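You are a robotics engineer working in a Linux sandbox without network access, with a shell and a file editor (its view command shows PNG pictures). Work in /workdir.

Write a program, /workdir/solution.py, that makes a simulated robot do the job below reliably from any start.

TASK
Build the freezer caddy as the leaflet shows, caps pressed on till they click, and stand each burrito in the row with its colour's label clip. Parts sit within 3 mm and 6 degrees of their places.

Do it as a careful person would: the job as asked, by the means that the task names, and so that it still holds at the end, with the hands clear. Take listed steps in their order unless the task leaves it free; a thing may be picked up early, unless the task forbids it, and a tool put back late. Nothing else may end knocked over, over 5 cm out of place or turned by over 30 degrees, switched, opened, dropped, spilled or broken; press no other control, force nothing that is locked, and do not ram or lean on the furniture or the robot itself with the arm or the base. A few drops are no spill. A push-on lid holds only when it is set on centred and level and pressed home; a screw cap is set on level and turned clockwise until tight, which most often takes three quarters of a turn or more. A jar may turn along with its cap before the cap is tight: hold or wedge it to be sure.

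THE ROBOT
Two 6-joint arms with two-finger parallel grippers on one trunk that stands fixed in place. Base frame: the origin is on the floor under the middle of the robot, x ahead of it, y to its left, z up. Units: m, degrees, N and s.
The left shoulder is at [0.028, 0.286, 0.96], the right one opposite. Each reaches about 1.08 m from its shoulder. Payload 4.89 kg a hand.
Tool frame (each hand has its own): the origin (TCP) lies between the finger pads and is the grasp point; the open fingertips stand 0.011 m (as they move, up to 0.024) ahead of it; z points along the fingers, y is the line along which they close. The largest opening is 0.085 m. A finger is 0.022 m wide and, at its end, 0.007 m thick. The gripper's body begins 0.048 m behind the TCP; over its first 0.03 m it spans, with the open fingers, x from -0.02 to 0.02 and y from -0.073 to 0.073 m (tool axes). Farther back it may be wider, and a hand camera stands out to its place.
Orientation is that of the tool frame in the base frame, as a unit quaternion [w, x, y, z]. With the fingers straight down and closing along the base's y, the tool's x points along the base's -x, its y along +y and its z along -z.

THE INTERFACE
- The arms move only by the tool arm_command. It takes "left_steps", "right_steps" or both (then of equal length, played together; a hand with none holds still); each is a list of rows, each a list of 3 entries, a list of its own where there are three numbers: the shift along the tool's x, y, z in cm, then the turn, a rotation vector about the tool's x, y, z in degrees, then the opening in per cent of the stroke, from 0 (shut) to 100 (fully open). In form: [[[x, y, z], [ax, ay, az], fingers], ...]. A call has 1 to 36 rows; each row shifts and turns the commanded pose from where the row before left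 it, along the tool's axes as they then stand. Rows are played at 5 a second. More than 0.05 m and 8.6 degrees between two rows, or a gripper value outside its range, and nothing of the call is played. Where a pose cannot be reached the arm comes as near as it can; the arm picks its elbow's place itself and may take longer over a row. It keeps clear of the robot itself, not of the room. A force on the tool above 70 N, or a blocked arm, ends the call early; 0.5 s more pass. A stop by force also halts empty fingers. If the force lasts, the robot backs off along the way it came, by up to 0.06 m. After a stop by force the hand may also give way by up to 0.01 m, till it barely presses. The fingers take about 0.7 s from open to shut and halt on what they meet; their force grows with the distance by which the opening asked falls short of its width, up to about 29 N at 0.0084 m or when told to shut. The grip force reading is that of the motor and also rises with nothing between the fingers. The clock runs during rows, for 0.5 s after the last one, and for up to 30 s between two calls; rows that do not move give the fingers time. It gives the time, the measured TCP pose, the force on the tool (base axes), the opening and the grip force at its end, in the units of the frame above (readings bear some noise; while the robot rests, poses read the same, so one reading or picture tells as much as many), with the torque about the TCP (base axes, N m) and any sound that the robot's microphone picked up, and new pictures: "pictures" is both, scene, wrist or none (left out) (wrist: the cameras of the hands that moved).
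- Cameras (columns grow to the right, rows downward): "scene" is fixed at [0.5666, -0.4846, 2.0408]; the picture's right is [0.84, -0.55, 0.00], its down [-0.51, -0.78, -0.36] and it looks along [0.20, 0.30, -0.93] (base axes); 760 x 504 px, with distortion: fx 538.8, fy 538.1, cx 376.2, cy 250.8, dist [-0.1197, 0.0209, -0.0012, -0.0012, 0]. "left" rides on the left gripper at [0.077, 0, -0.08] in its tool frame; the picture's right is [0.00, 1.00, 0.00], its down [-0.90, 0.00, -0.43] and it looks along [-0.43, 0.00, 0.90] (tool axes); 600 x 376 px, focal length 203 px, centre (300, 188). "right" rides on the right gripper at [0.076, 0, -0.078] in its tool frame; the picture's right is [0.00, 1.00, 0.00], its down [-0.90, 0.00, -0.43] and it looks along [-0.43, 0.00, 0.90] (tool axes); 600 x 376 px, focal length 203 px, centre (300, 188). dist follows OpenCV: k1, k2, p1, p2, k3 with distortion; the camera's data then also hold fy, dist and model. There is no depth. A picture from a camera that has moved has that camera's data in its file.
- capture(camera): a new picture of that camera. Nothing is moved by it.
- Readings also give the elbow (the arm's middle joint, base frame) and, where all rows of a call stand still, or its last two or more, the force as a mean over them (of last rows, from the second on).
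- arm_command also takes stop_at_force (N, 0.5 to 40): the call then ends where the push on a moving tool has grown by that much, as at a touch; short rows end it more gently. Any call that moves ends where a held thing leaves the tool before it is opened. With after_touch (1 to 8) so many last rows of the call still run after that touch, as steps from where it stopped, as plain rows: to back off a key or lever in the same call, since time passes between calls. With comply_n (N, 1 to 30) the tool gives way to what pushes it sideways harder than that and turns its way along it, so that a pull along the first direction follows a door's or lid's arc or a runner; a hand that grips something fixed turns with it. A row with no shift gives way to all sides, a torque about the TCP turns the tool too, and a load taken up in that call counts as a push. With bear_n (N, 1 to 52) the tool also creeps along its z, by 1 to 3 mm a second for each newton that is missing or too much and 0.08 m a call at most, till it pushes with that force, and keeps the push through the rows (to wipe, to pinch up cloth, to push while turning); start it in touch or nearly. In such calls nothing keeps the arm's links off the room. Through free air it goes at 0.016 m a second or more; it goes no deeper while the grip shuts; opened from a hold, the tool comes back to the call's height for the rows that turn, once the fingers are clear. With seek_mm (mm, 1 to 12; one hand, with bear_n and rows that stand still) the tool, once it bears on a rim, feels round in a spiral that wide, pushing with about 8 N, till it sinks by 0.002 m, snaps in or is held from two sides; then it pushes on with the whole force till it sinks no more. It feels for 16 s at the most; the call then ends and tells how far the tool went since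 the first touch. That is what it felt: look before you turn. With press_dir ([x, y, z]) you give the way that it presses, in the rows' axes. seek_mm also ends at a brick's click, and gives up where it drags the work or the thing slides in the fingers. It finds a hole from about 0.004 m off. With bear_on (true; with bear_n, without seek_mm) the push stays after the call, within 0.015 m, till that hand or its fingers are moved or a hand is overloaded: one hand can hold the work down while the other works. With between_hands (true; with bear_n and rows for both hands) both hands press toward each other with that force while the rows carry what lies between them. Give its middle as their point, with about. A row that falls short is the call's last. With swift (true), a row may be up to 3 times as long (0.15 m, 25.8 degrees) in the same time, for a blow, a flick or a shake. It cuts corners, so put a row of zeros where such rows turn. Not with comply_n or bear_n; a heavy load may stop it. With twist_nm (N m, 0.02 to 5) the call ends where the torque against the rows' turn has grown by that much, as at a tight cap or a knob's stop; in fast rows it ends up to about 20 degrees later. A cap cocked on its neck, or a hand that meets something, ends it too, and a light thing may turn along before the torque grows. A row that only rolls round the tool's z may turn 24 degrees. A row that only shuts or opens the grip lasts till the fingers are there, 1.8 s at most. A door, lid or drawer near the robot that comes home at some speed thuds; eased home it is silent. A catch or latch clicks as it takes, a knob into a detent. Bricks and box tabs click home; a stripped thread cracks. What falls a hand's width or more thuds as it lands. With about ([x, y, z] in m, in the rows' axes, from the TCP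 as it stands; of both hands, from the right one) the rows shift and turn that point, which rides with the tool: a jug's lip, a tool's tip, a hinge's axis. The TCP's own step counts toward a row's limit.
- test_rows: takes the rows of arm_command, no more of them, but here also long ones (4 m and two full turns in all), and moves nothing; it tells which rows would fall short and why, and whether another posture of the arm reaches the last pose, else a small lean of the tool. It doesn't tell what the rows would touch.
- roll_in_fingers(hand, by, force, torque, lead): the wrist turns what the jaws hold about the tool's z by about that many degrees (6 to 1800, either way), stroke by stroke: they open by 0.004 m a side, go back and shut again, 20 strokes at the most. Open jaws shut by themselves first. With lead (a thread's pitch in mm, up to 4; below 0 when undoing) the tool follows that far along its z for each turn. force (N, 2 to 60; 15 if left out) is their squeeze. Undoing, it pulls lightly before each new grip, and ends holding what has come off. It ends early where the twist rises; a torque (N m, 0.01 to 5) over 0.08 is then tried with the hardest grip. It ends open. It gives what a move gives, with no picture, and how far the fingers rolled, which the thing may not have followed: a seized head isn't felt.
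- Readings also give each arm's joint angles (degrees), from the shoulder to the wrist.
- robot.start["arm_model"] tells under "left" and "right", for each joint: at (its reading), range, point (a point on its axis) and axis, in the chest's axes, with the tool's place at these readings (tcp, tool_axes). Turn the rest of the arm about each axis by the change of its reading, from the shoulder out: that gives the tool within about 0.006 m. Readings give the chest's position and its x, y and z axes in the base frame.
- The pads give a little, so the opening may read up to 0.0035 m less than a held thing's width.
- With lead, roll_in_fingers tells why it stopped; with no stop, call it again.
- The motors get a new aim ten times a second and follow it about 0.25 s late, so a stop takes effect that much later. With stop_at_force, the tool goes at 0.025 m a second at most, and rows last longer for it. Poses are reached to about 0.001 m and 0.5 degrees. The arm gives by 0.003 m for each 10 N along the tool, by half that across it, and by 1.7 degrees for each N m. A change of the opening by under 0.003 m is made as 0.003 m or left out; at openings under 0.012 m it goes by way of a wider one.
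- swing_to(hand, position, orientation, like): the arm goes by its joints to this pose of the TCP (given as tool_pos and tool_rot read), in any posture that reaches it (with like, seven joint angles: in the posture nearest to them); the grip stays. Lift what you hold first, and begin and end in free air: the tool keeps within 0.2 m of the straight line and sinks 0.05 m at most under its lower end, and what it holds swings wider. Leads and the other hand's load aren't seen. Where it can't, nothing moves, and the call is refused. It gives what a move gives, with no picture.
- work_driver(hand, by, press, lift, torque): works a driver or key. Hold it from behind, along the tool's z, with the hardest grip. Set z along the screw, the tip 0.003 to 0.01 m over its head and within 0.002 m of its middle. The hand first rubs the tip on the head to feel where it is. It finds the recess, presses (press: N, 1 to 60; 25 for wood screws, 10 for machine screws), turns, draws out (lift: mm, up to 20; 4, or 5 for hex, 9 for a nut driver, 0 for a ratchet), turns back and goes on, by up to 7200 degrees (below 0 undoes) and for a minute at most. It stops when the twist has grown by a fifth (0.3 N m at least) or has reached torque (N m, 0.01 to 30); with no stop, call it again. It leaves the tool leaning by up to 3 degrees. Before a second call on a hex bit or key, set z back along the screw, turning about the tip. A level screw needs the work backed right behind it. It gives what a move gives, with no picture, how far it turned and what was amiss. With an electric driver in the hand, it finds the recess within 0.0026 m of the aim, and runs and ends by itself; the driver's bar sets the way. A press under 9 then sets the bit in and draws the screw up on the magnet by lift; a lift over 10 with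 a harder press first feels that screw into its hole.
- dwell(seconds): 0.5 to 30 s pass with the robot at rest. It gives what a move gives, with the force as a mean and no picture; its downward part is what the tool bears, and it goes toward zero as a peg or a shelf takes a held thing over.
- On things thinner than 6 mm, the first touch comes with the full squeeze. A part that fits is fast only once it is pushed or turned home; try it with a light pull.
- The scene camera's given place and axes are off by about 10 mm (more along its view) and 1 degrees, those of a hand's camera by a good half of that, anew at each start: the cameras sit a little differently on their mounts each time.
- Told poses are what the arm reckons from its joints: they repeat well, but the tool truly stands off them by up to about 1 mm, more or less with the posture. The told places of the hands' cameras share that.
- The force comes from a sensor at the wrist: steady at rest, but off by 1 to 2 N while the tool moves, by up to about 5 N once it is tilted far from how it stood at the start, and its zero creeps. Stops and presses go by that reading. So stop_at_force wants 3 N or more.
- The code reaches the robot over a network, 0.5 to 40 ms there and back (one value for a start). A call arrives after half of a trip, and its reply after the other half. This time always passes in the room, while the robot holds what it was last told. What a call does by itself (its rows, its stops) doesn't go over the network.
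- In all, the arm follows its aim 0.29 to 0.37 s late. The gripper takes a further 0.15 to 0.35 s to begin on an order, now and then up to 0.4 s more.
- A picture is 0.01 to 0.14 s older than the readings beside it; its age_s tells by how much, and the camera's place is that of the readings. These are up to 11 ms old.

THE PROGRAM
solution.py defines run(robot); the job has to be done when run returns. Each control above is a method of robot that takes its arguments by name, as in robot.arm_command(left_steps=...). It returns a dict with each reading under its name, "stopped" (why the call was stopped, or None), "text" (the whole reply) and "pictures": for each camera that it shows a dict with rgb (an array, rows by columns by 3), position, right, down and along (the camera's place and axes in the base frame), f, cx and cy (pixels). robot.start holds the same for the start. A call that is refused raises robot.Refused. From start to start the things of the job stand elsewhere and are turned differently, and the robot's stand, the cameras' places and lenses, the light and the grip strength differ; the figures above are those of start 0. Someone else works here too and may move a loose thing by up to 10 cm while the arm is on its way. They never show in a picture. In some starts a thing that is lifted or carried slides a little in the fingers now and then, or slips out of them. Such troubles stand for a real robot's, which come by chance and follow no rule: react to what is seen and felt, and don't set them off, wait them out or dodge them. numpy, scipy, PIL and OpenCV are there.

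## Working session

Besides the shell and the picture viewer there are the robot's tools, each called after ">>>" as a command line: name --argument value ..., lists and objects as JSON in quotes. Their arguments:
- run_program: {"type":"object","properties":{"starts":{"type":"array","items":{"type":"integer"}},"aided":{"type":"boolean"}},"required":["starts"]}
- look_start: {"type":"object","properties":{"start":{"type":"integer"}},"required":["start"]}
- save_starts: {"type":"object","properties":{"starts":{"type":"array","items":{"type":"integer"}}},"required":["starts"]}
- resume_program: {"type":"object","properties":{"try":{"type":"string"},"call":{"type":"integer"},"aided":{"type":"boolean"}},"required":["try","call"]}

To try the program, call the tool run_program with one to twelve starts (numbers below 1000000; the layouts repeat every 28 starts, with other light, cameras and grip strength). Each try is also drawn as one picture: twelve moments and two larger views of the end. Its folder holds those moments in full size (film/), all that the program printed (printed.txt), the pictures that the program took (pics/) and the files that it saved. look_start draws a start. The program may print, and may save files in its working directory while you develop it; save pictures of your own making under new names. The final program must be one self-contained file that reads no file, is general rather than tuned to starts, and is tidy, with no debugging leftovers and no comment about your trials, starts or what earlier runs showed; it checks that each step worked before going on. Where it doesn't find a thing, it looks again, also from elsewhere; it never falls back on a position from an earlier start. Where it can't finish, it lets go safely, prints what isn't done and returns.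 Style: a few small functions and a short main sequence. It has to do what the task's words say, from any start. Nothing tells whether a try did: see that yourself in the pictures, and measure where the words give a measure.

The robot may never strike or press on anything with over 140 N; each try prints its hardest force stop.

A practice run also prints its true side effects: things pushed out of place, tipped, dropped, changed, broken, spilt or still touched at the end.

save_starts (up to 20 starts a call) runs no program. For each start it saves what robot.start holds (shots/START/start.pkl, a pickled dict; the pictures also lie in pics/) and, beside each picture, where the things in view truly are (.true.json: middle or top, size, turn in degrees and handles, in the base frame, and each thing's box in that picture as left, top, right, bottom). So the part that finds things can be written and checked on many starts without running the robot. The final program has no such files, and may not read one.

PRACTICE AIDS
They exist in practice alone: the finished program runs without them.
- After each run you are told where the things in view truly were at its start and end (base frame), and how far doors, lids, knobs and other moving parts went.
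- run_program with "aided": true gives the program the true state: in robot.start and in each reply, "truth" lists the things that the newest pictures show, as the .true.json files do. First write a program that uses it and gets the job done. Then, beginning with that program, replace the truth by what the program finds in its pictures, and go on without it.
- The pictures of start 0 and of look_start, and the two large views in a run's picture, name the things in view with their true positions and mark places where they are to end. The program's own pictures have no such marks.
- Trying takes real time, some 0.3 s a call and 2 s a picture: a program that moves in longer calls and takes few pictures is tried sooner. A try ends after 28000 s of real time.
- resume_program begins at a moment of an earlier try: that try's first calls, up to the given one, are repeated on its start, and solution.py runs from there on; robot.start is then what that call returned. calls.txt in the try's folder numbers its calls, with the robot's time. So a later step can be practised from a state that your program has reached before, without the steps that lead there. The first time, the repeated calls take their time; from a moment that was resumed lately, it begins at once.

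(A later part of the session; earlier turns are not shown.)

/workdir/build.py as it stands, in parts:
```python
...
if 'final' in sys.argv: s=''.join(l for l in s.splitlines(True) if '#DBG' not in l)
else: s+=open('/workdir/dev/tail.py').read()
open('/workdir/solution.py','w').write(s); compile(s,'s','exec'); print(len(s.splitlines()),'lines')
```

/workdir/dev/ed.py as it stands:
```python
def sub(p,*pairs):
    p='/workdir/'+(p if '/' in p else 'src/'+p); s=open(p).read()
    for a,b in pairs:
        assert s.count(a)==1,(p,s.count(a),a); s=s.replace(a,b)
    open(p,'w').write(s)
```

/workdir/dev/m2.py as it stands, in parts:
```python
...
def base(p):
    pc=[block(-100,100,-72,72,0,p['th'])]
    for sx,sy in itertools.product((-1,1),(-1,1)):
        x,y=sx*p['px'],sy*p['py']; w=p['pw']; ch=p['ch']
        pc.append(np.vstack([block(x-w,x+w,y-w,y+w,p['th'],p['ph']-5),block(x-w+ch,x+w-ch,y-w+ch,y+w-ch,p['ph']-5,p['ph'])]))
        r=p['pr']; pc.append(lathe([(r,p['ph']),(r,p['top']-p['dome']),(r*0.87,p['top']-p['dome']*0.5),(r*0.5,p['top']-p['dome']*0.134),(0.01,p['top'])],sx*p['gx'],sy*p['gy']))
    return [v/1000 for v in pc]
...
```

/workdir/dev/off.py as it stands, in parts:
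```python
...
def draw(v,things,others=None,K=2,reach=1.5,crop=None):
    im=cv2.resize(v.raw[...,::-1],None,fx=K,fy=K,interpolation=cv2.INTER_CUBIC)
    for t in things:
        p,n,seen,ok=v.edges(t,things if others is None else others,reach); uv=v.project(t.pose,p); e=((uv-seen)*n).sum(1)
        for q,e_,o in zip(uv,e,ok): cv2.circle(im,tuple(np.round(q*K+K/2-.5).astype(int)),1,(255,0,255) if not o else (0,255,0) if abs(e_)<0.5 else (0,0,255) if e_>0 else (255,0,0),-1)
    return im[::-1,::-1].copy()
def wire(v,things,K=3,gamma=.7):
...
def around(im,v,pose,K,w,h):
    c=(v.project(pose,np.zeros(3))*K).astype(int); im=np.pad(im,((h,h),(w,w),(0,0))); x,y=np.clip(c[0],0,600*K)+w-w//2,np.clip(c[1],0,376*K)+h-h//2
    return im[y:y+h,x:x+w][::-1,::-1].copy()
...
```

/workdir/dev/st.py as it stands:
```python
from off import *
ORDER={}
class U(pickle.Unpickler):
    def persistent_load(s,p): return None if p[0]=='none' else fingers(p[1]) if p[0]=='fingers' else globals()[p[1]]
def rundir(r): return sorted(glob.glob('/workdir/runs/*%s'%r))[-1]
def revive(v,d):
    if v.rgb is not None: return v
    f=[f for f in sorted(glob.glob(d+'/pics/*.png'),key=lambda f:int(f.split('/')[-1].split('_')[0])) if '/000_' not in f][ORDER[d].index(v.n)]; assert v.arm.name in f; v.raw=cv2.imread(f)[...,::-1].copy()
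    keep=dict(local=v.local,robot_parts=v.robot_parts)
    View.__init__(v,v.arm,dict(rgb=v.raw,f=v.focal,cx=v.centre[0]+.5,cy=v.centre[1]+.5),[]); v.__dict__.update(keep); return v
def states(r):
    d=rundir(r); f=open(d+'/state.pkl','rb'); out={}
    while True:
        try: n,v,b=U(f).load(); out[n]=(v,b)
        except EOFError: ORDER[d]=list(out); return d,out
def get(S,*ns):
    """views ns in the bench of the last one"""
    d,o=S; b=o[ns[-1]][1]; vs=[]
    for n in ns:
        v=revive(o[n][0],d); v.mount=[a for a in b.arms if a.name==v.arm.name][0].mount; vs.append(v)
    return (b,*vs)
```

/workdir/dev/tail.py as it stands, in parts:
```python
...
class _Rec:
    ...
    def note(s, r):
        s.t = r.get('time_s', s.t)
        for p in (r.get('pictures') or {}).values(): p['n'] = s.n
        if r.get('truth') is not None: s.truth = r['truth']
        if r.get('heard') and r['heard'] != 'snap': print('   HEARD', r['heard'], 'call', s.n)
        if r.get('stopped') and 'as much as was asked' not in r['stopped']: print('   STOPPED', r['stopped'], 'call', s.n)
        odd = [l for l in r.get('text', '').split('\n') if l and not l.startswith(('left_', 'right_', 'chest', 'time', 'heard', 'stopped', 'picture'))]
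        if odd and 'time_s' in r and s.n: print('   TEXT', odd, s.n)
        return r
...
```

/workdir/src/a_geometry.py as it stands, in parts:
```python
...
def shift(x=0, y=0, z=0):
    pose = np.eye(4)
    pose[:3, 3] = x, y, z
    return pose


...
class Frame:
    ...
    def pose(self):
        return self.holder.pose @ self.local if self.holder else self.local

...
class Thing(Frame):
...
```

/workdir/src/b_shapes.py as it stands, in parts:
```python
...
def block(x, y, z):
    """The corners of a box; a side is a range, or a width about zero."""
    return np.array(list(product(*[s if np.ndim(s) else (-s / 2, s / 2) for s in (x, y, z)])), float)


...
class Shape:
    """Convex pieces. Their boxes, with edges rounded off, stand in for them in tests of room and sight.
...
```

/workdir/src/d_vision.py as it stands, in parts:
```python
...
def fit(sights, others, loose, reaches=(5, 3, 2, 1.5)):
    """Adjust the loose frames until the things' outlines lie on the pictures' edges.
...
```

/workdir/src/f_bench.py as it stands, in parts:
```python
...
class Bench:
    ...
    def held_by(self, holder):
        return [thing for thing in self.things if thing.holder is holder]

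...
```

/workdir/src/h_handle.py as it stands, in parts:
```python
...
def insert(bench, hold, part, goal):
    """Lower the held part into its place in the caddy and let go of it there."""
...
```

View /workdir/start0/pics/000_scene.png

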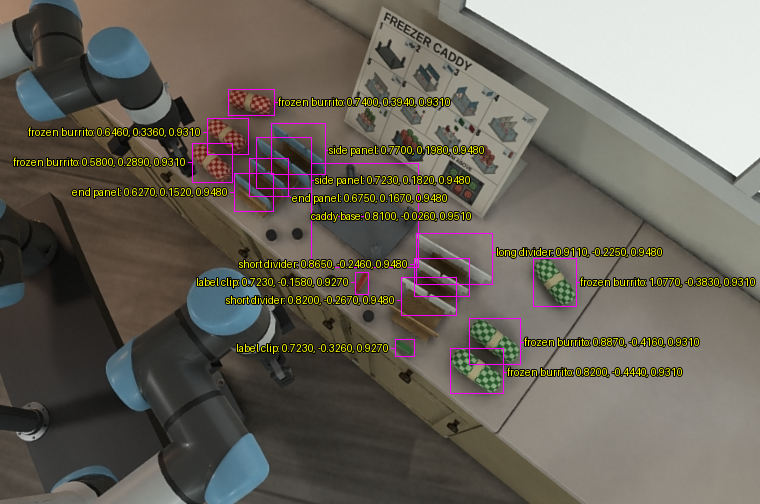

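```bash
cd /workdir && python - <<'E'
import sys; sys.path.insert(0,'dev')
from ed import sub
sub('dev/tail.py',("if l and not l.startswith(","if l and 'joints allow' not in l and not l.startswith("))
E
cat > dev/log.sh <<'E'
#!/bin/bash
grep -v "^\.\|TEXT\|lookout\|  found" $(ls -d /workdir/runs/*$1 | tail -1)/printed.txt | sed -e 's/  */ /g' -e 's/\[ /[/g' -e 's/ \]/]/g' -e 's/-0\. /0 /g' -e 's/-0\.]/0]/g' -e 's/\. / /g' -e 's/\.]/]/g'
E
chmod +x dev/log.sh; dev/log.sh 014_start14 | cut -c1-170
```

```text
cal right 0.72 [-2.3 1.1 2.5 0.1 -0.3 -0.3] [4.9 -1.2 -0.1 0 0 0]
cal left 0.65 [-6.2 4.7 -8.7 0.1 0.5 0.3] [6 -1.7 -1.6 0 0 -0.4]
side panel @40 t119 (-219 -21 38 up+z yaw -0) TRUE[-1.3 0.3 0] tilt 0 [L c8 t15 r0 e89 s-81 o21 g(-3 26)] [L c7 t15 r0 e48 s-65 o21 g(-3 26)]
 before grasp 0.69 [0 -0.1 0 0 0 -0.2]
 before grasp 0.56 [0.3 -0.4 0 0 0 -0.1]
 gripped 4.1 [0.3 -0.1 0.6 0 -0.2 -0.1] [0 -1.2 -0.2]
 inspect @54 0.69 0.81 [-0.4 -0.6 0.1 0 0 0.2] [-1.1 -0.4 -0.3 -0.7 0.2 -0.3] TRUE[-0.6 1.7 0.8] tilt 0
 lowered True [0.4 0.1 -0.8 -0.1 0.1 0.4] [0.5 -0.6 1.1] 4.1
 inspect @62 0.74 0.99 [-0.4 0.4 0 0 0 -0.4] [0 0.1 -0.1 -3.4 -0.2 0.3] TRUE[-0.7 0.8 1.6] tilt 0
side panel @63 t197 (-219 29 38 up+z yaw -0) TRUE[-0.9 0.3 0] tilt 0 [L c4 t0 r0 e74 s-77 o21 g(-0 26)] [L c3 t0 r0 e61 s-58 o21 g(-0 26)]
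 before grasp 0.85 [-0.2 0.9 0 0 0 0.1]
 before grasp 0.78 [0.2 -0.5 0 0 0 -0.3]
 gripped 4.1 [-0.1 -0.3 0.3 0.2 0.4 0.1] [-0.5 -1.3 0.9]
 inspect @73 0.63 0.76 [0.2 0.2 0.9 0 0 0] [0.1 0.2 0 -0.4 -0.4 -0.2] TRUE[-0.5 0.3 0.1] tilt 1
 lowered True [-0.5 -0.2 -0.6 0.1 -0.1 0.1] [-0.9 0.3 1.4] 4.1
 inspect @81 0.71 0.92 [-0.1 0.1 0 0 0 -0.1] [0 -1.2 1.7 -3.6 -0.8 0.4] TRUE[0.6 1.2 -1.1] tilt 0
end panel @82 t238 (-219 -71 38 up+z yaw 0) TRUE[-1 -0.1 0] tilt 0 [L c8 t15 r0 e97 s-80 o21 g(-3 26)] [L c5 t15 r0 e48 s37 o21 g(-3 26)]
 before grasp 0.8 [0.6 0 0 0 0 -0.6]
 before grasp 0.46 [-1.5 0.4 0 0 0 0.6]
 gripped 4.1 [0.1 -0.1 0.4 -0.3 0 -0.2] [-0.7 -0.6 0.3]
 inspect @96 0.8 0.67 [0.7 0.3 0.3 0 0 0.7] [-0.5 0.2 -0.6 -0.2 0 -0.4] TRUE[0 -0.4 1.2] tilt 0
 lowered True [0.7 0.5 0.4 0.1 -0.1 0.1] [-1.4 1.2 1.1] 4.1
 inspect @104 0.76 0.88 [0 -0.2 0 0 0 0.1] [0 -0.4 1.1 -3.7 0.6 -0.4] TRUE[-0.9 -0.6 -0.9] tilt 0
end panel @105 t288 (-219 -121 38 up+z yaw 0) TRUE[-1 -0.6 0] tilt 0 [L c4 t0 r0 e99 s-72 o21 g(-0 26)] [L c1 t0 r0 e63 s25 o21 g(-0 26)]
 before grasp 0.96 [-1.1 -0.1 0 0 0 -1]
 before grasp 0.79 [0 -0.4 0 0 0 -0.1]
 gripped 4.1 [-0.3 0.1 0.2 0 0.2 -0.1] [-1.6 -0.2 0.4]
 inspect @115 0.61 0.86 [0.2 0.4 -0.8 0 0 -0.3] [0.5 -0.1 0.7 -0.5 0 0.1] TRUE[-0.5 0.1 0.1] tilt 1
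 lowered True [0.4 0.6 -1.6 -0.3 -0.1 0.1] [-0.2 -0.2 1] 4.1
 inspect @121 0.68 0.94 [-0.2 -0.3 0.8 0 0 -0.1] [0 1.9 -1.9 -1.1 0.2 0.4] TRUE[0.5 0.1 2.1] tilt 0
short divider @122 t330 (230 -72 38 up+z yaw 1) TRUE[-0.4 0.6 0] tilt 0 [L c10 t15 r0 e24 s-46 o21 g(-3 26)] [L c5 t15 r0 e69 s30 o21 g(-3 26)]
 before grasp 0.85 [1.5 -0.5 0 0 0 -1.3]
 before grasp 0.66 [-1.3 -0.1 0 0 0 0.4]
 gripped 4.1 [0.7 0 0.1 0.2 -0.1 0] [0.3 -0.9 0.6]
 inspect @135 0.49 0.69 [-0.2 -0.7 0.8 0 0 0] [-0.6 0 -3.6 -0.1 -0.8 -0.1] TRUE[-0.2 0.2 -0.6] tilt 0
 lowered False [-0.3 -0.6 0 -0.1 -0.1 -0.4] [-1.7 0.3 -0.3] 4.1
 inspect @143 0.7 0.92 [0 0.7 -0.4 0 0 0.1] [0.3 -0.6 0.5 -0.1 -0.3 0.2] TRUE[-1 -0.3 -0.7] tilt 0
short divider @144 t379 (230 -22 38 up+z yaw 0) TRUE[-0.1 -0.3 0] tilt 0 [R c9 t15 r0 e30 s100 o21 g(-3 26)] [R c4 t15 r0 e36 s-8 o21 g(-3 26)]
 before grasp 0.96 [-1.6 -0.2 0 0 0 -0.2]
 before grasp 0.71 [2.9 0.1 0 0 0 0.2]
 gripped 4.1 [-0.2 -0.2 -0.5 0 0.2 -0.3] [0.4 -1.4 -0.2]
 inspect @158 0.3 0.71 [-0.1 0.6 0.7 0 0 0.4] [-1.2 -0.1 0.5 -0.1 -0.1 0] TRUE[-0.3 0 -1.5] tilt 0
 lowered False [0.3 -0.2 -0.4 0.2 -0.1 -0.1] [0.4 -0.4 0.1] 4.1
 inspect @166 0.33 0.98 [0 -0.2 0.2 0 0 0.1] [0.1 -0.2 0.2 0.2 -0.3 -0.1] TRUE[0.4 -0.1 -1.2] tilt 0
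long divider @167 t430 (230 28 38 up+z yaw -0) TRUE[-0.5 0.2 0] tilt 0 [L c25 t25 r0 e25 s-54 o21 g(-55 25)] [L c23 t25 r0 e75 s-68 o21 g(-55 25)]
 before grasp 0.77 [-1.7 -1.4 0 0 0 -0.4]
 before grasp 0.45 [-2.7 0.3 0 0 0 0.3]
 gripped 4.1 [0.3 0.2 0.3 -0.1 0.3 -0.1] [1.2 -1.3 0.1]
 inspect @181 0.56 0.82 [0.8 -0.8 -1 0 0 -0.5] [2.4 0 1.1 0 -0.4 -0.1] TRUE[-1.4 0.4 -0.8] tilt 0
 lowered True [-0.2 0 -0.4 0.1 -0.4 -0.3] [1.1 -1.7 1] 4.1
 inspect @187 0.56 0.91 [0.2 -0.5 -0.1 0 0 0] [0.5 -0.2 0.4 -1 -0.1 0.1] TRUE[-1.4 1.4 -0.3] tilt 0
cap @188 t486 (-38 -135 8 up+z yaw -20) [L c9 t10 r0 e94 s-2 o38 g(-4 21)] [L c4 t10 r0 e60 s8 o38 g(-4 21)]
 before grasp 1.0 [0.2 -0.6 0 0 0 0.5]
 before grasp 1.0 [0 1 0 0 0 2.7]
 gripped 23.9 [-0.4 0.2 0 0.1 -0.2 0.2] [-0.1 -0.2 1.3]
 inspect @202 0.49 1.0 [-0.3 0.3 0.5 0 0 0.1] [1.1 0.1 -0.8 0 0 0] 
 lowered True snap [-0.4 0.6 1.2 -0.1 -0.8 -0.3] [0.2 0.5 2.1] 23.9
 inspect @208 0.59 0.92 [0.3 0.1 -0.5 0 0 0.1] [-0.5 0.7 -0.2 0.3 -0.7 0] 
cap @209 t536 (47 -141 8 up+z yaw 48) [L c9 t10 r0 e82 s-3 o38 g(-4 21)] [L c2 t10 r0 e82 s-3 o38 g(-4 21)]
 before grasp 1.0 [-0.8 -0.5 0 0 0 0.6]
 before grasp 1.0 [1 0.3 0 0 0 0.9]
 gripped 23.7 [0 0.1 -0.2 0.1 0 0] [-0.5 -0.1 0.9]
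 inspect @220 0.59 0.66 [-0.2 0.3 0 0 0 0.2] [2.3 0 -1.4 0 0 0] 
 lowered True snap [-0.2 0.8 1.2 -0.1 -0.4 0.1] [0.8 -0.1 1.9] 23.7
 inspect @227 0.74 0.8 [0.1 -0.2 0.1 0 0 0.3] [-0.5 1.1 0.5 0.8 -0.2 0] 
cap @228 t578 (107 -112 8 up+z yaw -22) [L c12 t20 r0 e78 s5 o38 g(-8 21)] [L c10 t20 r0 e34 s36 o38 g(-8 21)]
 before grasp 1.0 [0.3 -0.5 0 0 0 0]
 before grasp 1.0 [0.4 1.6 0 0 0 0.8]
 gripped 23.2 [-0.2 0.3 -0.1 -0.1 -0.3 0] [-1.2 -0.4 0.9]
 inspect @240 0.75 0.78 [-1 -0.9 -0.8 0 0 -0.2] [0 0 0.7 0 0 0] 
 lowered True snap [-0.1 -0.3 -1.9 0.1 -1 -0.1] [-5.1 1.8 3.1] 23.2
 inspect @248 0.72 0.93 [0.8 0.7 0.7 0 0 0] [-0.2 0.3 -0.3 -0.3 0.4 -0.1] 
cap @249 t622 (-91 -145 8 up+z yaw -54) [R c9 t10 r0 e63 s3 o38 g(-4 21)] [R c2 t10 r0 e50 s-4 o38 g(-4 21)]
 before grasp 1.0 [-0.8 -0.1 0 0 0 0]
 before grasp 0.89 [-1.5 0.6 0 0 0 0]
 gripped 23.7 [-0.5 0 -0.2 0.1 0.1 0.2] [0.9 -0.7 0.6]
 inspect @264 0.41 0.71 [-0.8 0.8 1 0 0 0.3] [0.2 0.1 0.4 0 0 0] 
 lowered True snap [0.6 0.8 0 -0.3 -0.5 -0.1] [-2.8 0.4 2.4] 23.7
 inspect @271 0.6 0.7 [-0.6 0.1 -0.1 0 0 -0.1] [-0.8 0.5 0.4 -0.4 -0.7 0] 
red clip @272 t672 (237 -145 25 up+z yaw -28) TRUE[-0.8 -1.3 0] tilt 0 [R c43 t45 r0 e105 s-20 o54 g(-0 18)] [R c41 t45 r0 e81 s-8 o54 g(-0 18)]
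 before grasp 0.79 [0.6 0.2 0 0 0 -1.2]
 before grasp 0.82 [-0.3 1.6 0 0 0 0.6]
 gripped 40.0 [0 0.3 0 -0.2 -0.1 0.1] [-0.1 1.3 -0.7]
 inspect @283 0.34 0.83 [-0.1 -0.9 0.5 0 0 0] [0 0 -1.7 -4.9 0.1 0] TRUE[-0.2 -0.7 -0.9] tilt 1
 lowered False [-0.3 -0.4 0.5 0 -0.1 -0.2] [0.1 0.8 -1.6] 40.0
 inspect @291 0.6 0.96 [0.2 0.5 0.2 0 0 -0.4] [0.7 0.9 -0.4 1.4 -0.3 0] TRUE[-0.5 -0.9 -1] tilt 0
green clip @292 t714 (131 -165 17 up+z yaw 52) TRUE[-0.1 0.4 0] tilt 0 [L c4 t15 r0 e75 s7 o22 g(-4 25)] [L c12 t15 r0 e45 s-65 o22 g(-4 25)]
 before grasp 0.98 [-1.2 -0.2 0 0 0 0.8]
 before grasp 0.76 [0.1 0.4 0 0 0 1]
 gripped 9.7 [0 0.3 0.3 0 0.3 -0.1] [-0.4 0.1 0.8]
 inspect @305 0.48 0.82 [1 -0.7 -1.3 0 0 0.2] [0.2 -0.2 -0.7 0.1 -0.4 0.1] TRUE[0.9 1.1 -1.8] tilt 0
 lowered True [-0.1 -0.3 -1.5 -0.4 -0.2 -0.3] [0.9 -1 1.6] 9.7
 inspect @311 0.71 0.81 [0.8 -0.1 -0.9 0 0 -0.1] [-0.3 -0.1 -1 -2.2 0.6 0.1] TRUE[-0.4 1 1.7] tilt 0
red burrito @312 t770 (-377 -122 21 up+y yaw 175) TRUE[-3 0.6 0] tilt 90 [L c26 t53 r-0 e111 s47 o52 g(-6 36)] [L c15 t37 r0 e73 s36 o52 g(-6 36)]
 before grasp 0.64 [0 0 4.2 0 0.2 0]
 before grasp 0.52 [-0.1 0 -1.4 0 0.3 0]
 gripped 41.6 [-0.6 0 0.2 -0.2 0 -0.1] [3.2 -2.8 0.2]
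 inspect @327 0.59 0.47 [-0.7 0.6 0.5 0 0 0] [-2.1 0.3 -1.9 0 4.5 0] TRUE[0 2.2 -0.2] tilt 180
 lowered True [-1.5 0.6 -0.8 0 0 0.3] [-1.5 1.7 1.9] 41.6
 inspect @333 0.7 0.59 [0.2 0.7 0.1 0 0 0.1] [3.5 -0.4 1.2 -2.4 2 0] TRUE[-2 2.3 -1] tilt 180
red burrito @334 t842 (-392 -13 21 up+y yaw -165) TRUE[-2.1 -0.6 0] tilt 90 [L c23 t45 r0 e70 s-50 o52 g(-7 42)] [L c27 t45 r0 e95 s-12 o52 g(-7 42)]
 before grasp 0.54 [-0.4 0 4.2 0 -0.2 0]
 before grasp 0.39 [-0.5 0 0 0 1.1 0]
 gripped 41.6 [0.2 -0.4 -0.4 0 0.3 0.2] [-0.4 2.2 0.3]
 inspect @347 0.49 0.55 [0.3 -0.8 0.5 0 0 -0.1] [0.2 0.2 0.2 0.2 0 0] TRUE[0 1 2.4] tilt 0
 lowered False [-0.7 0 -0.3 0 0 0.2] [-1.1 -1.1 -2] 41.6
 inspect @355 0.42 0.8 [-0.6 -0.2 -0.1 0 0 0] [1.3 1.3 1.4 4.2 0.6 0] TRUE[1.3 -0.7 -1.6] tilt 0
red burrito @356 t900 (-390 86 21 up+y yaw -151) TRUE[-2.4 1.6 0] tilt 90 [L c13 t30 r0 e46 s-48 o52 g(-9 33)] [L c29 t60 r0 e109 s-13 o52 g(-9 33)]
 before grasp 0.59 [-1.9 0 0.2 0 -1.1 0]
 before grasp 0.39 [0.4 0 2.1 0 -0.7 0]
 gripped 41.6 [0.7 0.2 -0.5 0.2 -0.1 -0.2] [-0.9 1.3 1.5]
 inspect @371 0.45 0.61 [0.2 -0.2 0.1 0 0 0] [0.2 0.2 -1.7 0.2 -0.3 0] TRUE[-0.6 1.2 1.5] tilt 1
 lowered False [-0.4 0.4 0.4 0.1 -0.2 0] [0.3 -1.1 -1.8] 41.6
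 inspect @379 0.57 0.83 [0.4 -0.2 -0.5 0 0 0] [-1.5 1.4 -0.5 0.2 4 0] TRUE[1.2 2.3 0.8] tilt 0
green burrito @380 t962 (416 -115 21 up+y yaw -176) TRUE[0.6 0.8 0] tilt 90 [R c22 t45 r0 e32 s-43 o52 g(-7 42)] [R c28 t45 r0 e55 s2 o52 g(-7 42)]
 before grasp 0.44 [0 0 2.4 0 -0.6 0]
 before grasp 0.31 [-0.4 0 1.1 0 -0.1 0]
TROUBLE the green burrito is not where it was @388
green burrito @404 t1041 (417 -114 21 up+y yaw -177) TRUE[-0.6 -0.2 0] tilt 90 [R c22 t45 r0 e35 s-44 o52 g(-7 42)] [R c28 t45 r0 e55 s2 o52 g(-7 42)]
 before grasp 0.44 [1.2 0 3.6 0 1.3 0]
 before grasp 0.32 [-0.3 0 0.8 0 -0.2 0]
TROUBLE the green burrito is not where it was @409
green burrito @425 t1108 (417 -117 21 up+y yaw 4) TRUE[0.3 2.4 0] tilt 90 [R c22 t45 r-0 e34 s-44 o52 g(-7 42)] [R c28 t45 r0 e55 s2 o52 g(-7 42)]
 before grasp 0.43 [1.8 0 -2.1 0 0.3 0]
 before grasp 0.35 [-0.2 0 -1.4 0 0.2 0]
 gripped 41.6 [0.3 0.1 -0.2 0.3 0.1 -0.1] [0.3 -1.9 -0.3]
 inspect @438 0.37 0.43 [-0.8 1 1.3 0 0 0.3] [-3.7 -0.1 1.4 0.1 -0.3 0] TRUE[-1.2 3.7 0] tilt 0
 lowered False [-0.4 -0.1 -0.8 0 -0.2 -0.3] [0.2 0.4 -3.4] 41.6
 inspect @444 0.31 0.61 [-0.4 -0.3 1 0 0 0.2] [1.6 0.5 0 3 4 0] TRUE[1.4 2.4 -2.2] tilt 0
green burrito @445 t1160 (401 -48 21 up+y yaw -0) TRUE[-0.5 -0.4 0] tilt 90 [R c25 t45 r0 e49 s93 o52 g(-7 42)] [R c37 t45 r0 e58 s19 o52 g(-7 42)]
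 before grasp 0.61 [0.5 0 -1.7 0 1.6 0]
 before grasp 0.37 [0 0 0.3 0 -0.5 0]
 gripped 41.6 [0.3 -0.2 0 0 0 0.1] [0.1 1.5 1]
 inspect @456 0.18 0.53 [0.5 0.8 -1.7 0 0 0.3] [1.5 -0.1 -3 0.1 -3.5 0] TRUE[-0.2 0 -0.4] tilt 177
 lowered False [0.3 0.2 -0.2 0 0 0.3] [0.6 -0.3 -3.1] 41.6
 inspect @464 0.39 0.5 [-0.3 0.3 0.2 0 0 -0.1] [0.3 -0.2 1.3 -0.4 0.4 0] TRUE[-0.8 -1 -1.9] tilt 180
MOVE green burrito @465 t1213 (376 130 21 up+y yaw 6) TRUE[-0.4 3.5 0] tilt 90 to @465 t1213 (440 -120 21 up+y yaw -90) TRUE[-63.9 253.4 0] tilt 90 [R c106 t33 r15 e23 s-
 before grasp 0.5 [1.6 0 -2.4 0 0.1 0]
 before grasp 0.41 [0.2 0 -0.2 0 -0.7 0]
 gripped 46.1 [-0.9 0.6 -2.7 0 0 0.1] [0.6 1.4 3.7]
 set down 0.59 [0 -9.9 -11.3 -8.6 0 0] TRUE[0.1 2.7 0] tilt 90
green burrito @481 t1263 (450 -109 21 up+x yaw -99) TRUE[0.1 2.7 0] tilt 90 [R c24 t45 r0 e106 s13 o52 g(7 42)] [R c46 t45 r0 e34 s130 o52 g(7 42)]
 before grasp 0.67 [0 0.1 0 0.1 0 0]
 before grasp 0.46 [0 -1.4 -2.1 -2.7 0 0]
 gripped 42.0 [-0.1 -0.7 0.2 0.2 0 0] [0.7 0.7 -1.3]
 inspect @494 0.0 0.52 [-0.8 -1.1 0 0 0 -0.4] [-0.4 0.2 3.4 -0.1 1.5 0] TRUE[0 -0.9 -6.8] tilt 179
 lowered False [0.3 0.6 0 -0.2 -0.3 -0.3] [0 1.2 -2.4] 41.6
 inspect @502 0.0 0.5 [0.8 0 -0.5 0 0 -0.1] [-4.3 0.2 0 1 3.6 0] TRUE[-4.2 -5 0] tilt 180
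END calls 505 time 1325.7 cpu 202
```

```bash
cd /workdir && dev/log.sh 014_start22 | cut -c1-170; echo; dev/log.sh 014_start5 | cut -c1-170 | sed -n 1,30p; grep -h TEXT runs/014_start*/printed.txt | grep -v "joints allow" | sort | uniq -c | sort -rn | head
```

```text
cal right 0.68 [5.3 -1.4 3.8 -0.6 0.1 -0.3] [-1.4 3.1 0 0 0 0]
cal left 0.66 [0.4 5.2 -6.6 0.3 -0.2 0] [-0.6 2.5 -0.8 0 0 -0.3]
side panel @40 t124 (-226 -16 38 up+z yaw 0) TRUE[-0.6 -0.6 0] tilt 0 [L c7 t15 r0 e88 s-74 o21 g(-3 26)] [L c7 t15 r0 e41 s-60 o21 g(-3 26)]
 before grasp 0.52 [0.5 -1.4 0 0 0 0.3]
 before grasp 0.56 [0 0.4 0 0 0 -0.3]
 gripped 4.0 [-0.4 0.1 -0.3 0.1 0.1 0.5] [0 0.7 -0.3]
 inspect @53 0.71 0.74 [-0.7 0 -1.1 0 0 0.1] [-1.8 -0.1 -1.1 0 0.1 0] TRUE[0.4 0 1.4] tilt 0
 lowered False [0.2 0.3 -1.2 -0.1 0.1 0.2] [-1.2 1.1 2] 4.0
 inspect @61 0.72 0.67 [-0.1 0 0.2 0 0 -0.1] [0.4 -1.3 1 0.7 -0.6 -0.6] TRUE[-0.6 1.6 0.7] tilt 0
side panel @62 t200 (-226 33 38 up+z yaw -0) TRUE[-0.3 -0.6 0] tilt 0 [L c4 t0 r0 e71 s-71 o21 g(-0 26)] [L c3 t0 r0 e52 s-53 o21 g(-0 26)]
 before grasp 0.67 [-0.4 -0.7 0 0 0 0]
 before grasp 0.72 [0.1 0.3 0 0 0 0.2]
 gripped 4.0 [-0.4 -0.4 -0.7 -0.2 0.1 -0.2] [0.3 0.8 -0.9]
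 inspect @75 0.68 0.75 [0.4 0.6 0.3 0 0 -0.1] [-0.4 0.4 -1 -0.1 -0.3 -0.2] TRUE[0.5 0.2 0.4] tilt 0
 lowered True [0.1 0.2 -1.1 -0.2 0.1 -0.1] [-0.5 0.1 -0.1] 4.0
 inspect @81 0.79 0.92 [-0.6 -0.2 0.5 0 0 -0.1] [-0.5 -0.7 -0.5 -4.4 1.3 0.5] TRUE[1.2 1.3 1.4] tilt 0
end panel @82 t240 (-226 -116 38 up+z yaw -1) TRUE[-0.7 -1.3 0] tilt 0 [R c9 t15 r0 e45 s71 o21 g(-3 26)] [R c4 t15 r0 e54 s-0 o21 g(-3 26)]
 before grasp 0.85 [-3.6 -0.7 0 0 0 1]
 before grasp 0.62 [2.2 -0.4 0 0 0 0.2]
 gripped 4.0 [0 0.2 0.3 -0.2 0 0.1] [-1.1 0.4 0.1]
 inspect @96 0.58 0.7 [0.2 0.9 0.7 0 0 0.9] [-5.3 -0.2 2.4 -0.6 -0.2 -0.2] TRUE[-0.4 2.4 -1.6] tilt 0
 JAMMED True [-15.6 1.9 -60.3 -0.3 -0.4 -0.2] [-1 -0.6 1.6] 4.0
 inspect @102 0.55 0.69 [0 0.3 0.1 0 0 -0.1] [0.3 -0.2 -0.1 -0.2 -0.1 -0.1] TRUE[-1.4 1.9 -2.3] tilt 1
 JAMMED True [-14.8 1.3 -60.4 0 0.2 -0.4] [-2.5 -0.5 0.6] 4.0
 inspect @107 0.54 0.7 [0.2 0 -0.1 0 0 -0.1] [0.4 -0.2 -0.4 -0.1 -0.4 -0.1] TRUE[-1.1 1.8 -1.2] tilt 1
 JAMMED True [-14.6 1.7 -60.2 -0.3 0.1 -0.1] [-1.3 -0.5 0.7] 4.0
 inspect @114 0.55 0.75 [-0.1 0.2 -0.1 0 0 0.1] [2 -0.2 -1.2 -0.1 -0.9 0.1] TRUE[-1.5 -0.6 -0.6] tilt 1
 JAMMED True [-13.9 1.4 -56.5 0.5 0.1 0.1] [-0.1 -0.9 -0.4] 4.0
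TROUBLE the end panel does not go home @120
Not done: still holding
END calls 121 time 307.5 cpu 30

cal right 0.74 [-0.3 -4.8 -8 -0.1 0.2 -0.6] [-4.2 4.4 -0.4 0 0 0.3]
cal left 0.79 [5.8 0.3 1.7 -0.3 0 0.2] [-4.1 4.4 -0.6 0 0 0]
side panel @41 t123 (-229 -16 38 up+z yaw 0) TRUE[0.2 0 0] tilt 0 [L c11 t25 r0 e91 s-70 o21 g(-4 25)] [L c10 t25 r0 e43 s-56 o21 g(-4 25)]
 before grasp 0.68 [1.1 -0.7 0 0 0 -0.3]
 before grasp 0.43 [-1.6 0.4 0 0 0 -0.1]
 gripped 4.0 [-0.4 0.3 -0.2 0.1 0 0.1] [1.4 0 0.9]
 inspect @57 0.78 0.62 [-0.1 0.2 -0.6 0 0 0.2] [-2.5 0.2 -1.2 -0.1 0.5 -0.1] TRUE[0.3 0.1 0.6] tilt 0
 lowered False [0.2 0.1 -0.7 -0.2 0.1 -0.1] [0.8 -0.7 3.5] 4.0
 inspect @64 0.8 0.93 [-0.4 0 0.2 0 0 -0.2] [0 -1.3 0.4 0.3 -0.4 -0.5] TRUE[0.7 1.3 0.6] tilt 0
side panel @65 t197 (-229 34 38 up+z yaw -0) TRUE[-0.2 -0.5 0] tilt 0 [L c3 t0 r0 e67 s-65 o21 g(-0 26)] [L c2 t0 r0 e39 s-48 o21 g(-0 26)]
 before grasp 0.84 [0.1 -1.3 0 0 0 0.1]
 before grasp 0.73 [-0.2 0.9 0 0 0 0.3]
 gripped 4.0 [-0.5 -0.3 0.1 0.2 0.1 0] [0.5 -0.1 0.3]
 STOPPED stopped in row 7 (left hand): the held thing left the tool; the commanded pose is now the measured one call 73
TROUBLE the left arm did not arrive: stopped in row 7 (left hand): the held thing left the tool; the commanded pose is now the measured one @73
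side panel @89 t256 (-201 32 38 up+z yaw -0) TRUE[0 -0.2 0] tilt 0 [L c3 t0 r0 e63 s-64 o21 g(-0 26)] [L c2 t0 r0 e39 s-48 o21 g(-0 26)]
 before grasp 0.85 [-0.5 -0.5 0 0 0 0.3]
 before grasp 0.72 [0 0.2 0 0 0 -0.1]
 gripped 4.0 [0.1 0.8 -1 0.1 -0.1 -0.2] [0 -0.2 0.1]
 inspect @105 0.69 0.9 [0.4 0.1 1 0 0 0] [0.2 0.1 -0.8 0.6 -0.2 -0.1] TRUE[0.3 0.1 0.1] tilt 0
 lowered True [0.1 0.1 -0.2 0 -0.1 -0.1] [-0.5 -0.4 1.3] 4.0
 inspect @111 0.72 0.96 [-0.1 0.3 -0.3 0 0 0.1] [0.4 -0.5 1.2 2.9 0.3 -0.2] TRUE[0.1 -0.2 -0.9] tilt 0
end panel @112 t306 (-229 -118 38 up+z yaw -0) TRUE[0.2 -1.2 0] tilt 0 [R c4 t0 r0 e50 s71 o21 g(-0 26)] [R c0 t0 r0 e38 s5 o21 g(-0 26)]
 before grasp 0.83 [-0.2 -1.2 0 0 0 0.4]
 before grasp 0.94 [4.4 0.3 0 0 0 0]
 gripped 4.0 [-0.2 -0.1 0 -0.1 -0.1 -0.1] [-0.2 0.6 0.1]
 inspect @125 0.78 0.71 [0.2 -0.1 -0.4 0 0 0.4] [-0.2 -0.6 0.4 0 -0.4 0.1] TRUE[-0.7 -0.2 -0.2] tilt 0
 lowered True [-0.7 -0.5 -1 -0.2 -0.1 0] [-0.1 -0.3 1.3] 4.0
 inspect @133 0.75 0.61 [0.1 0.4 0.4 0 0 0.2] [-0.1 -0.1 -3.8 0.2 1.3 -3.4] TRUE[-0.6 -0.3 4.2] tilt 0
end panel @134 t362 (-229 -68 38 up+z yaw -0) TRUE[-0.1 -1.8 0] tilt 0 [L c3 t0 r0 e84 s-62 o21 g(-0 26)] [L c2 t0 r0 e48 s36 o21 g(-0 26)]
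```

```bash
cd /workdir/dev && cat > t32.py <<'E'
from st import *
S=states('014_start22')
print(list(S[1]))
rows=[]
for a in (96,114):
    b,v1,v2=get(S,a,a+1)
    # bench after fit = next snapshot
    nxt=[n for n in S[1] if n>a+1]
    part=[t for t in b.things if isinstance(t.holder,Arm)][0]
    th=[b.base,*b.held_by(b.base),part]
    loose={b.base:[3,3,1,0,0,2],part:[5,.3,5,.3,6,.3],v2:[1.2,1.2,1.2,.2,.2,.2]}
    m=fit(product((v1,v2),th),b.things,loose,(8,5,3,2,1.5)); print(list(m.values()))
    rows.append(np.hstack([around(draw(v,th,b.things,K=3)[::-1,::-1],v,b.base.pose@shift(40,0,70),3,800,600) for v in (v1,v2)]))
cv2.imwrite('/workdir/v/a.png',np.vstack(rows))
E
OMP_NUM_THREADS=1 python t32.py
```

```text
[3, 6, 8, 10, 12, 15, 19, 21, 23, 26, 28, 30, 32, 36, 38, 40, 45, 47, 53, 54, 61, 62, 65, 67, 75, 76, 81, 82, 88, 90, 96, 97, 102, 103, 107, 108, 114, 115]
[np.float64(0.583916083916084), np.float64(0.765625), np.float64(0.7339449541284404), np.float64(0.6951219512195121)]
[np.float64(0.5483870967741935), np.float64(0.8076923076923077), np.float64(0.7614678899082569), np.float64(0.7547169811320755)]
```

View /workdir/v/a.png

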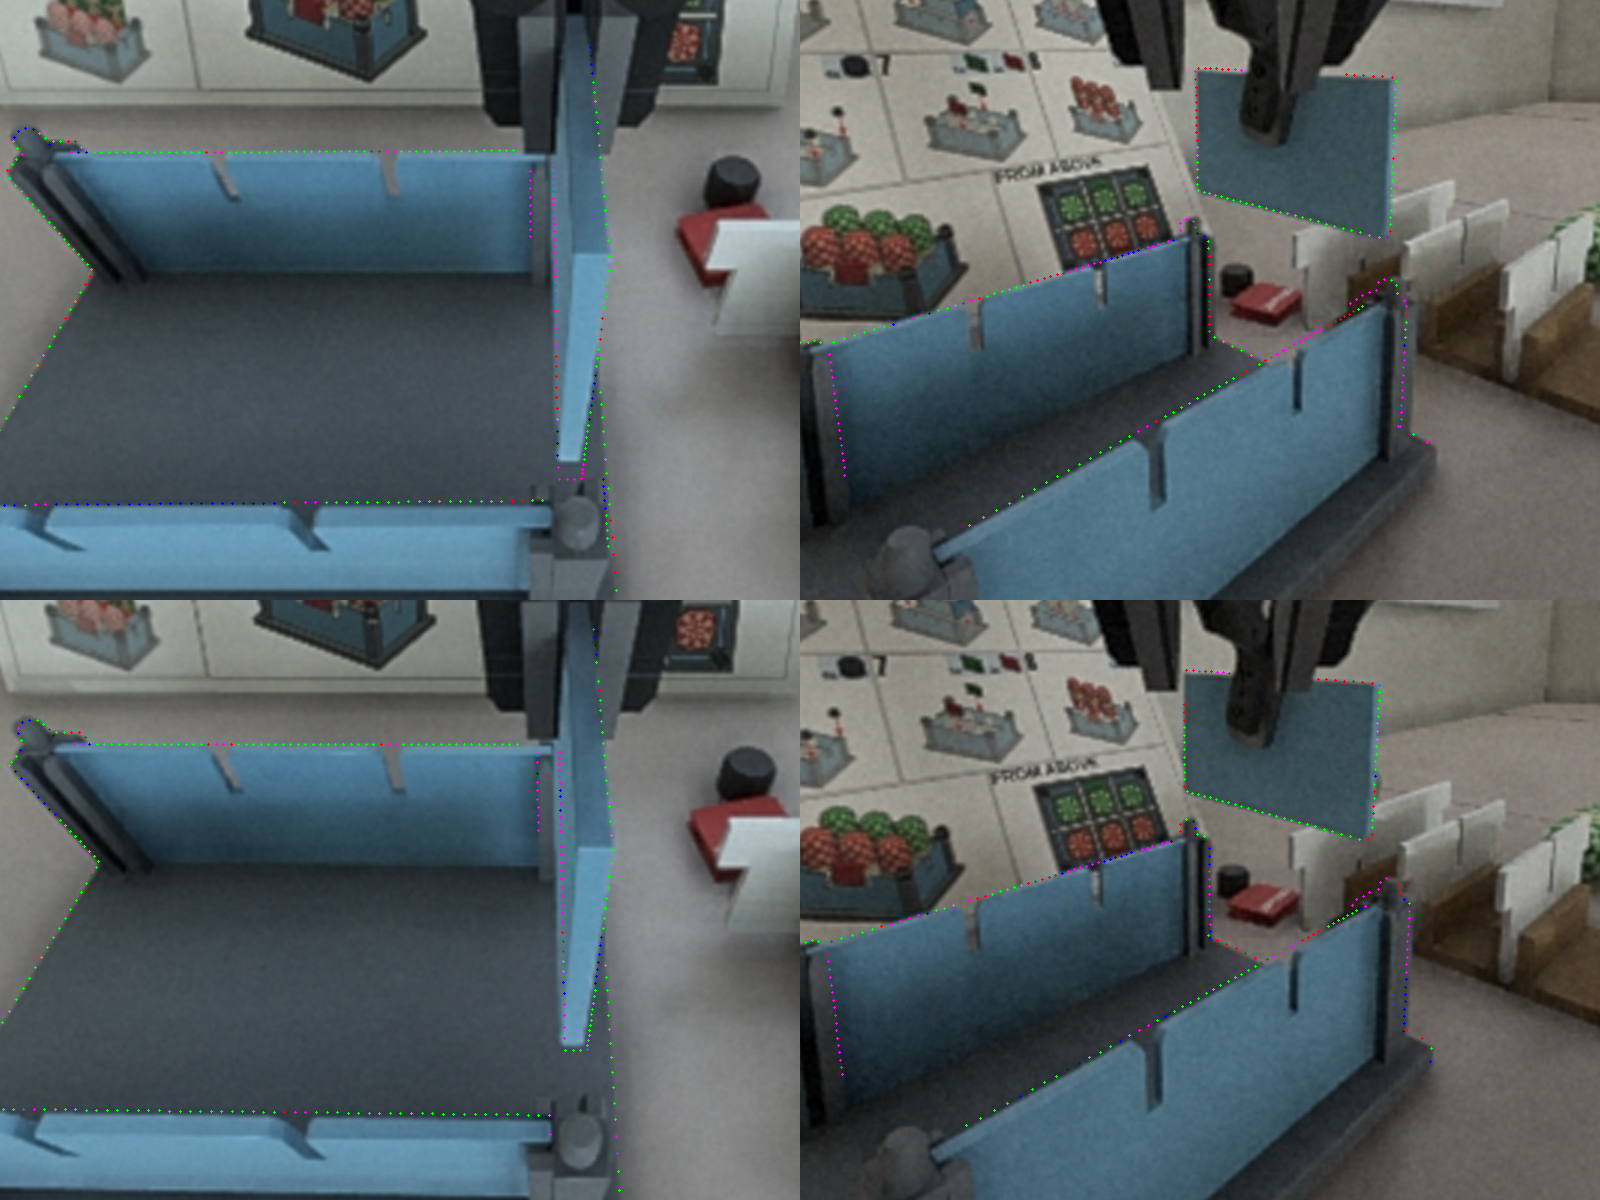

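```bash
cd /workdir/dev && cat > t33.py <<'E'
from st import *
S=states('014_start22')
rows=[]
for a in (96,102,107,114):
    b,v1,v2=get(S,a,a+1)
    part=[t for t in b.things if isinstance(t.holder,Arm)][0]
    th=[b.base,*b.held_by(b.base),part]
    loose={b.base:[3,3,1,0,0,2],part:[5,.3,5,.3,6,.3],v2:[1.2,1.2,1.2,.2,.2,.2]}
    m=fit(product((v1,v2),th),b.things,loose,(8,5,3,2,1.5))
    slot=Thing(Shape('','',[block((82,86),(-52.5,-48),(71.9,72))]),b.base.pose)
    rows.append(np.vstack([around(wire(v1,t,K=10,gamma=.5),v1,b.base.pose@shift(84,-52,72),10,420,600) for t in ([],[b.base,part,slot])]))
cv2.imwrite('/workdir/v/a.png',np.hstack(rows))
E
OMP_NUM_THREADS=1 python t33.py; python - <<'E'
import json,glob
for f in glob.glob('/workdir/runs/014_start22/*'): print(f)
E
```

```text
/workdir/runs/014_start22/state.pkl
/workdir/runs/014_start22/film
/workdir/runs/014_start22/calls.txt
/workdir/runs/014_start22/solution.py
/workdir/runs/014_start22/printed.txt
/workdir/runs/014_start22/pics
/workdir/runs/014_start22/film.png
```

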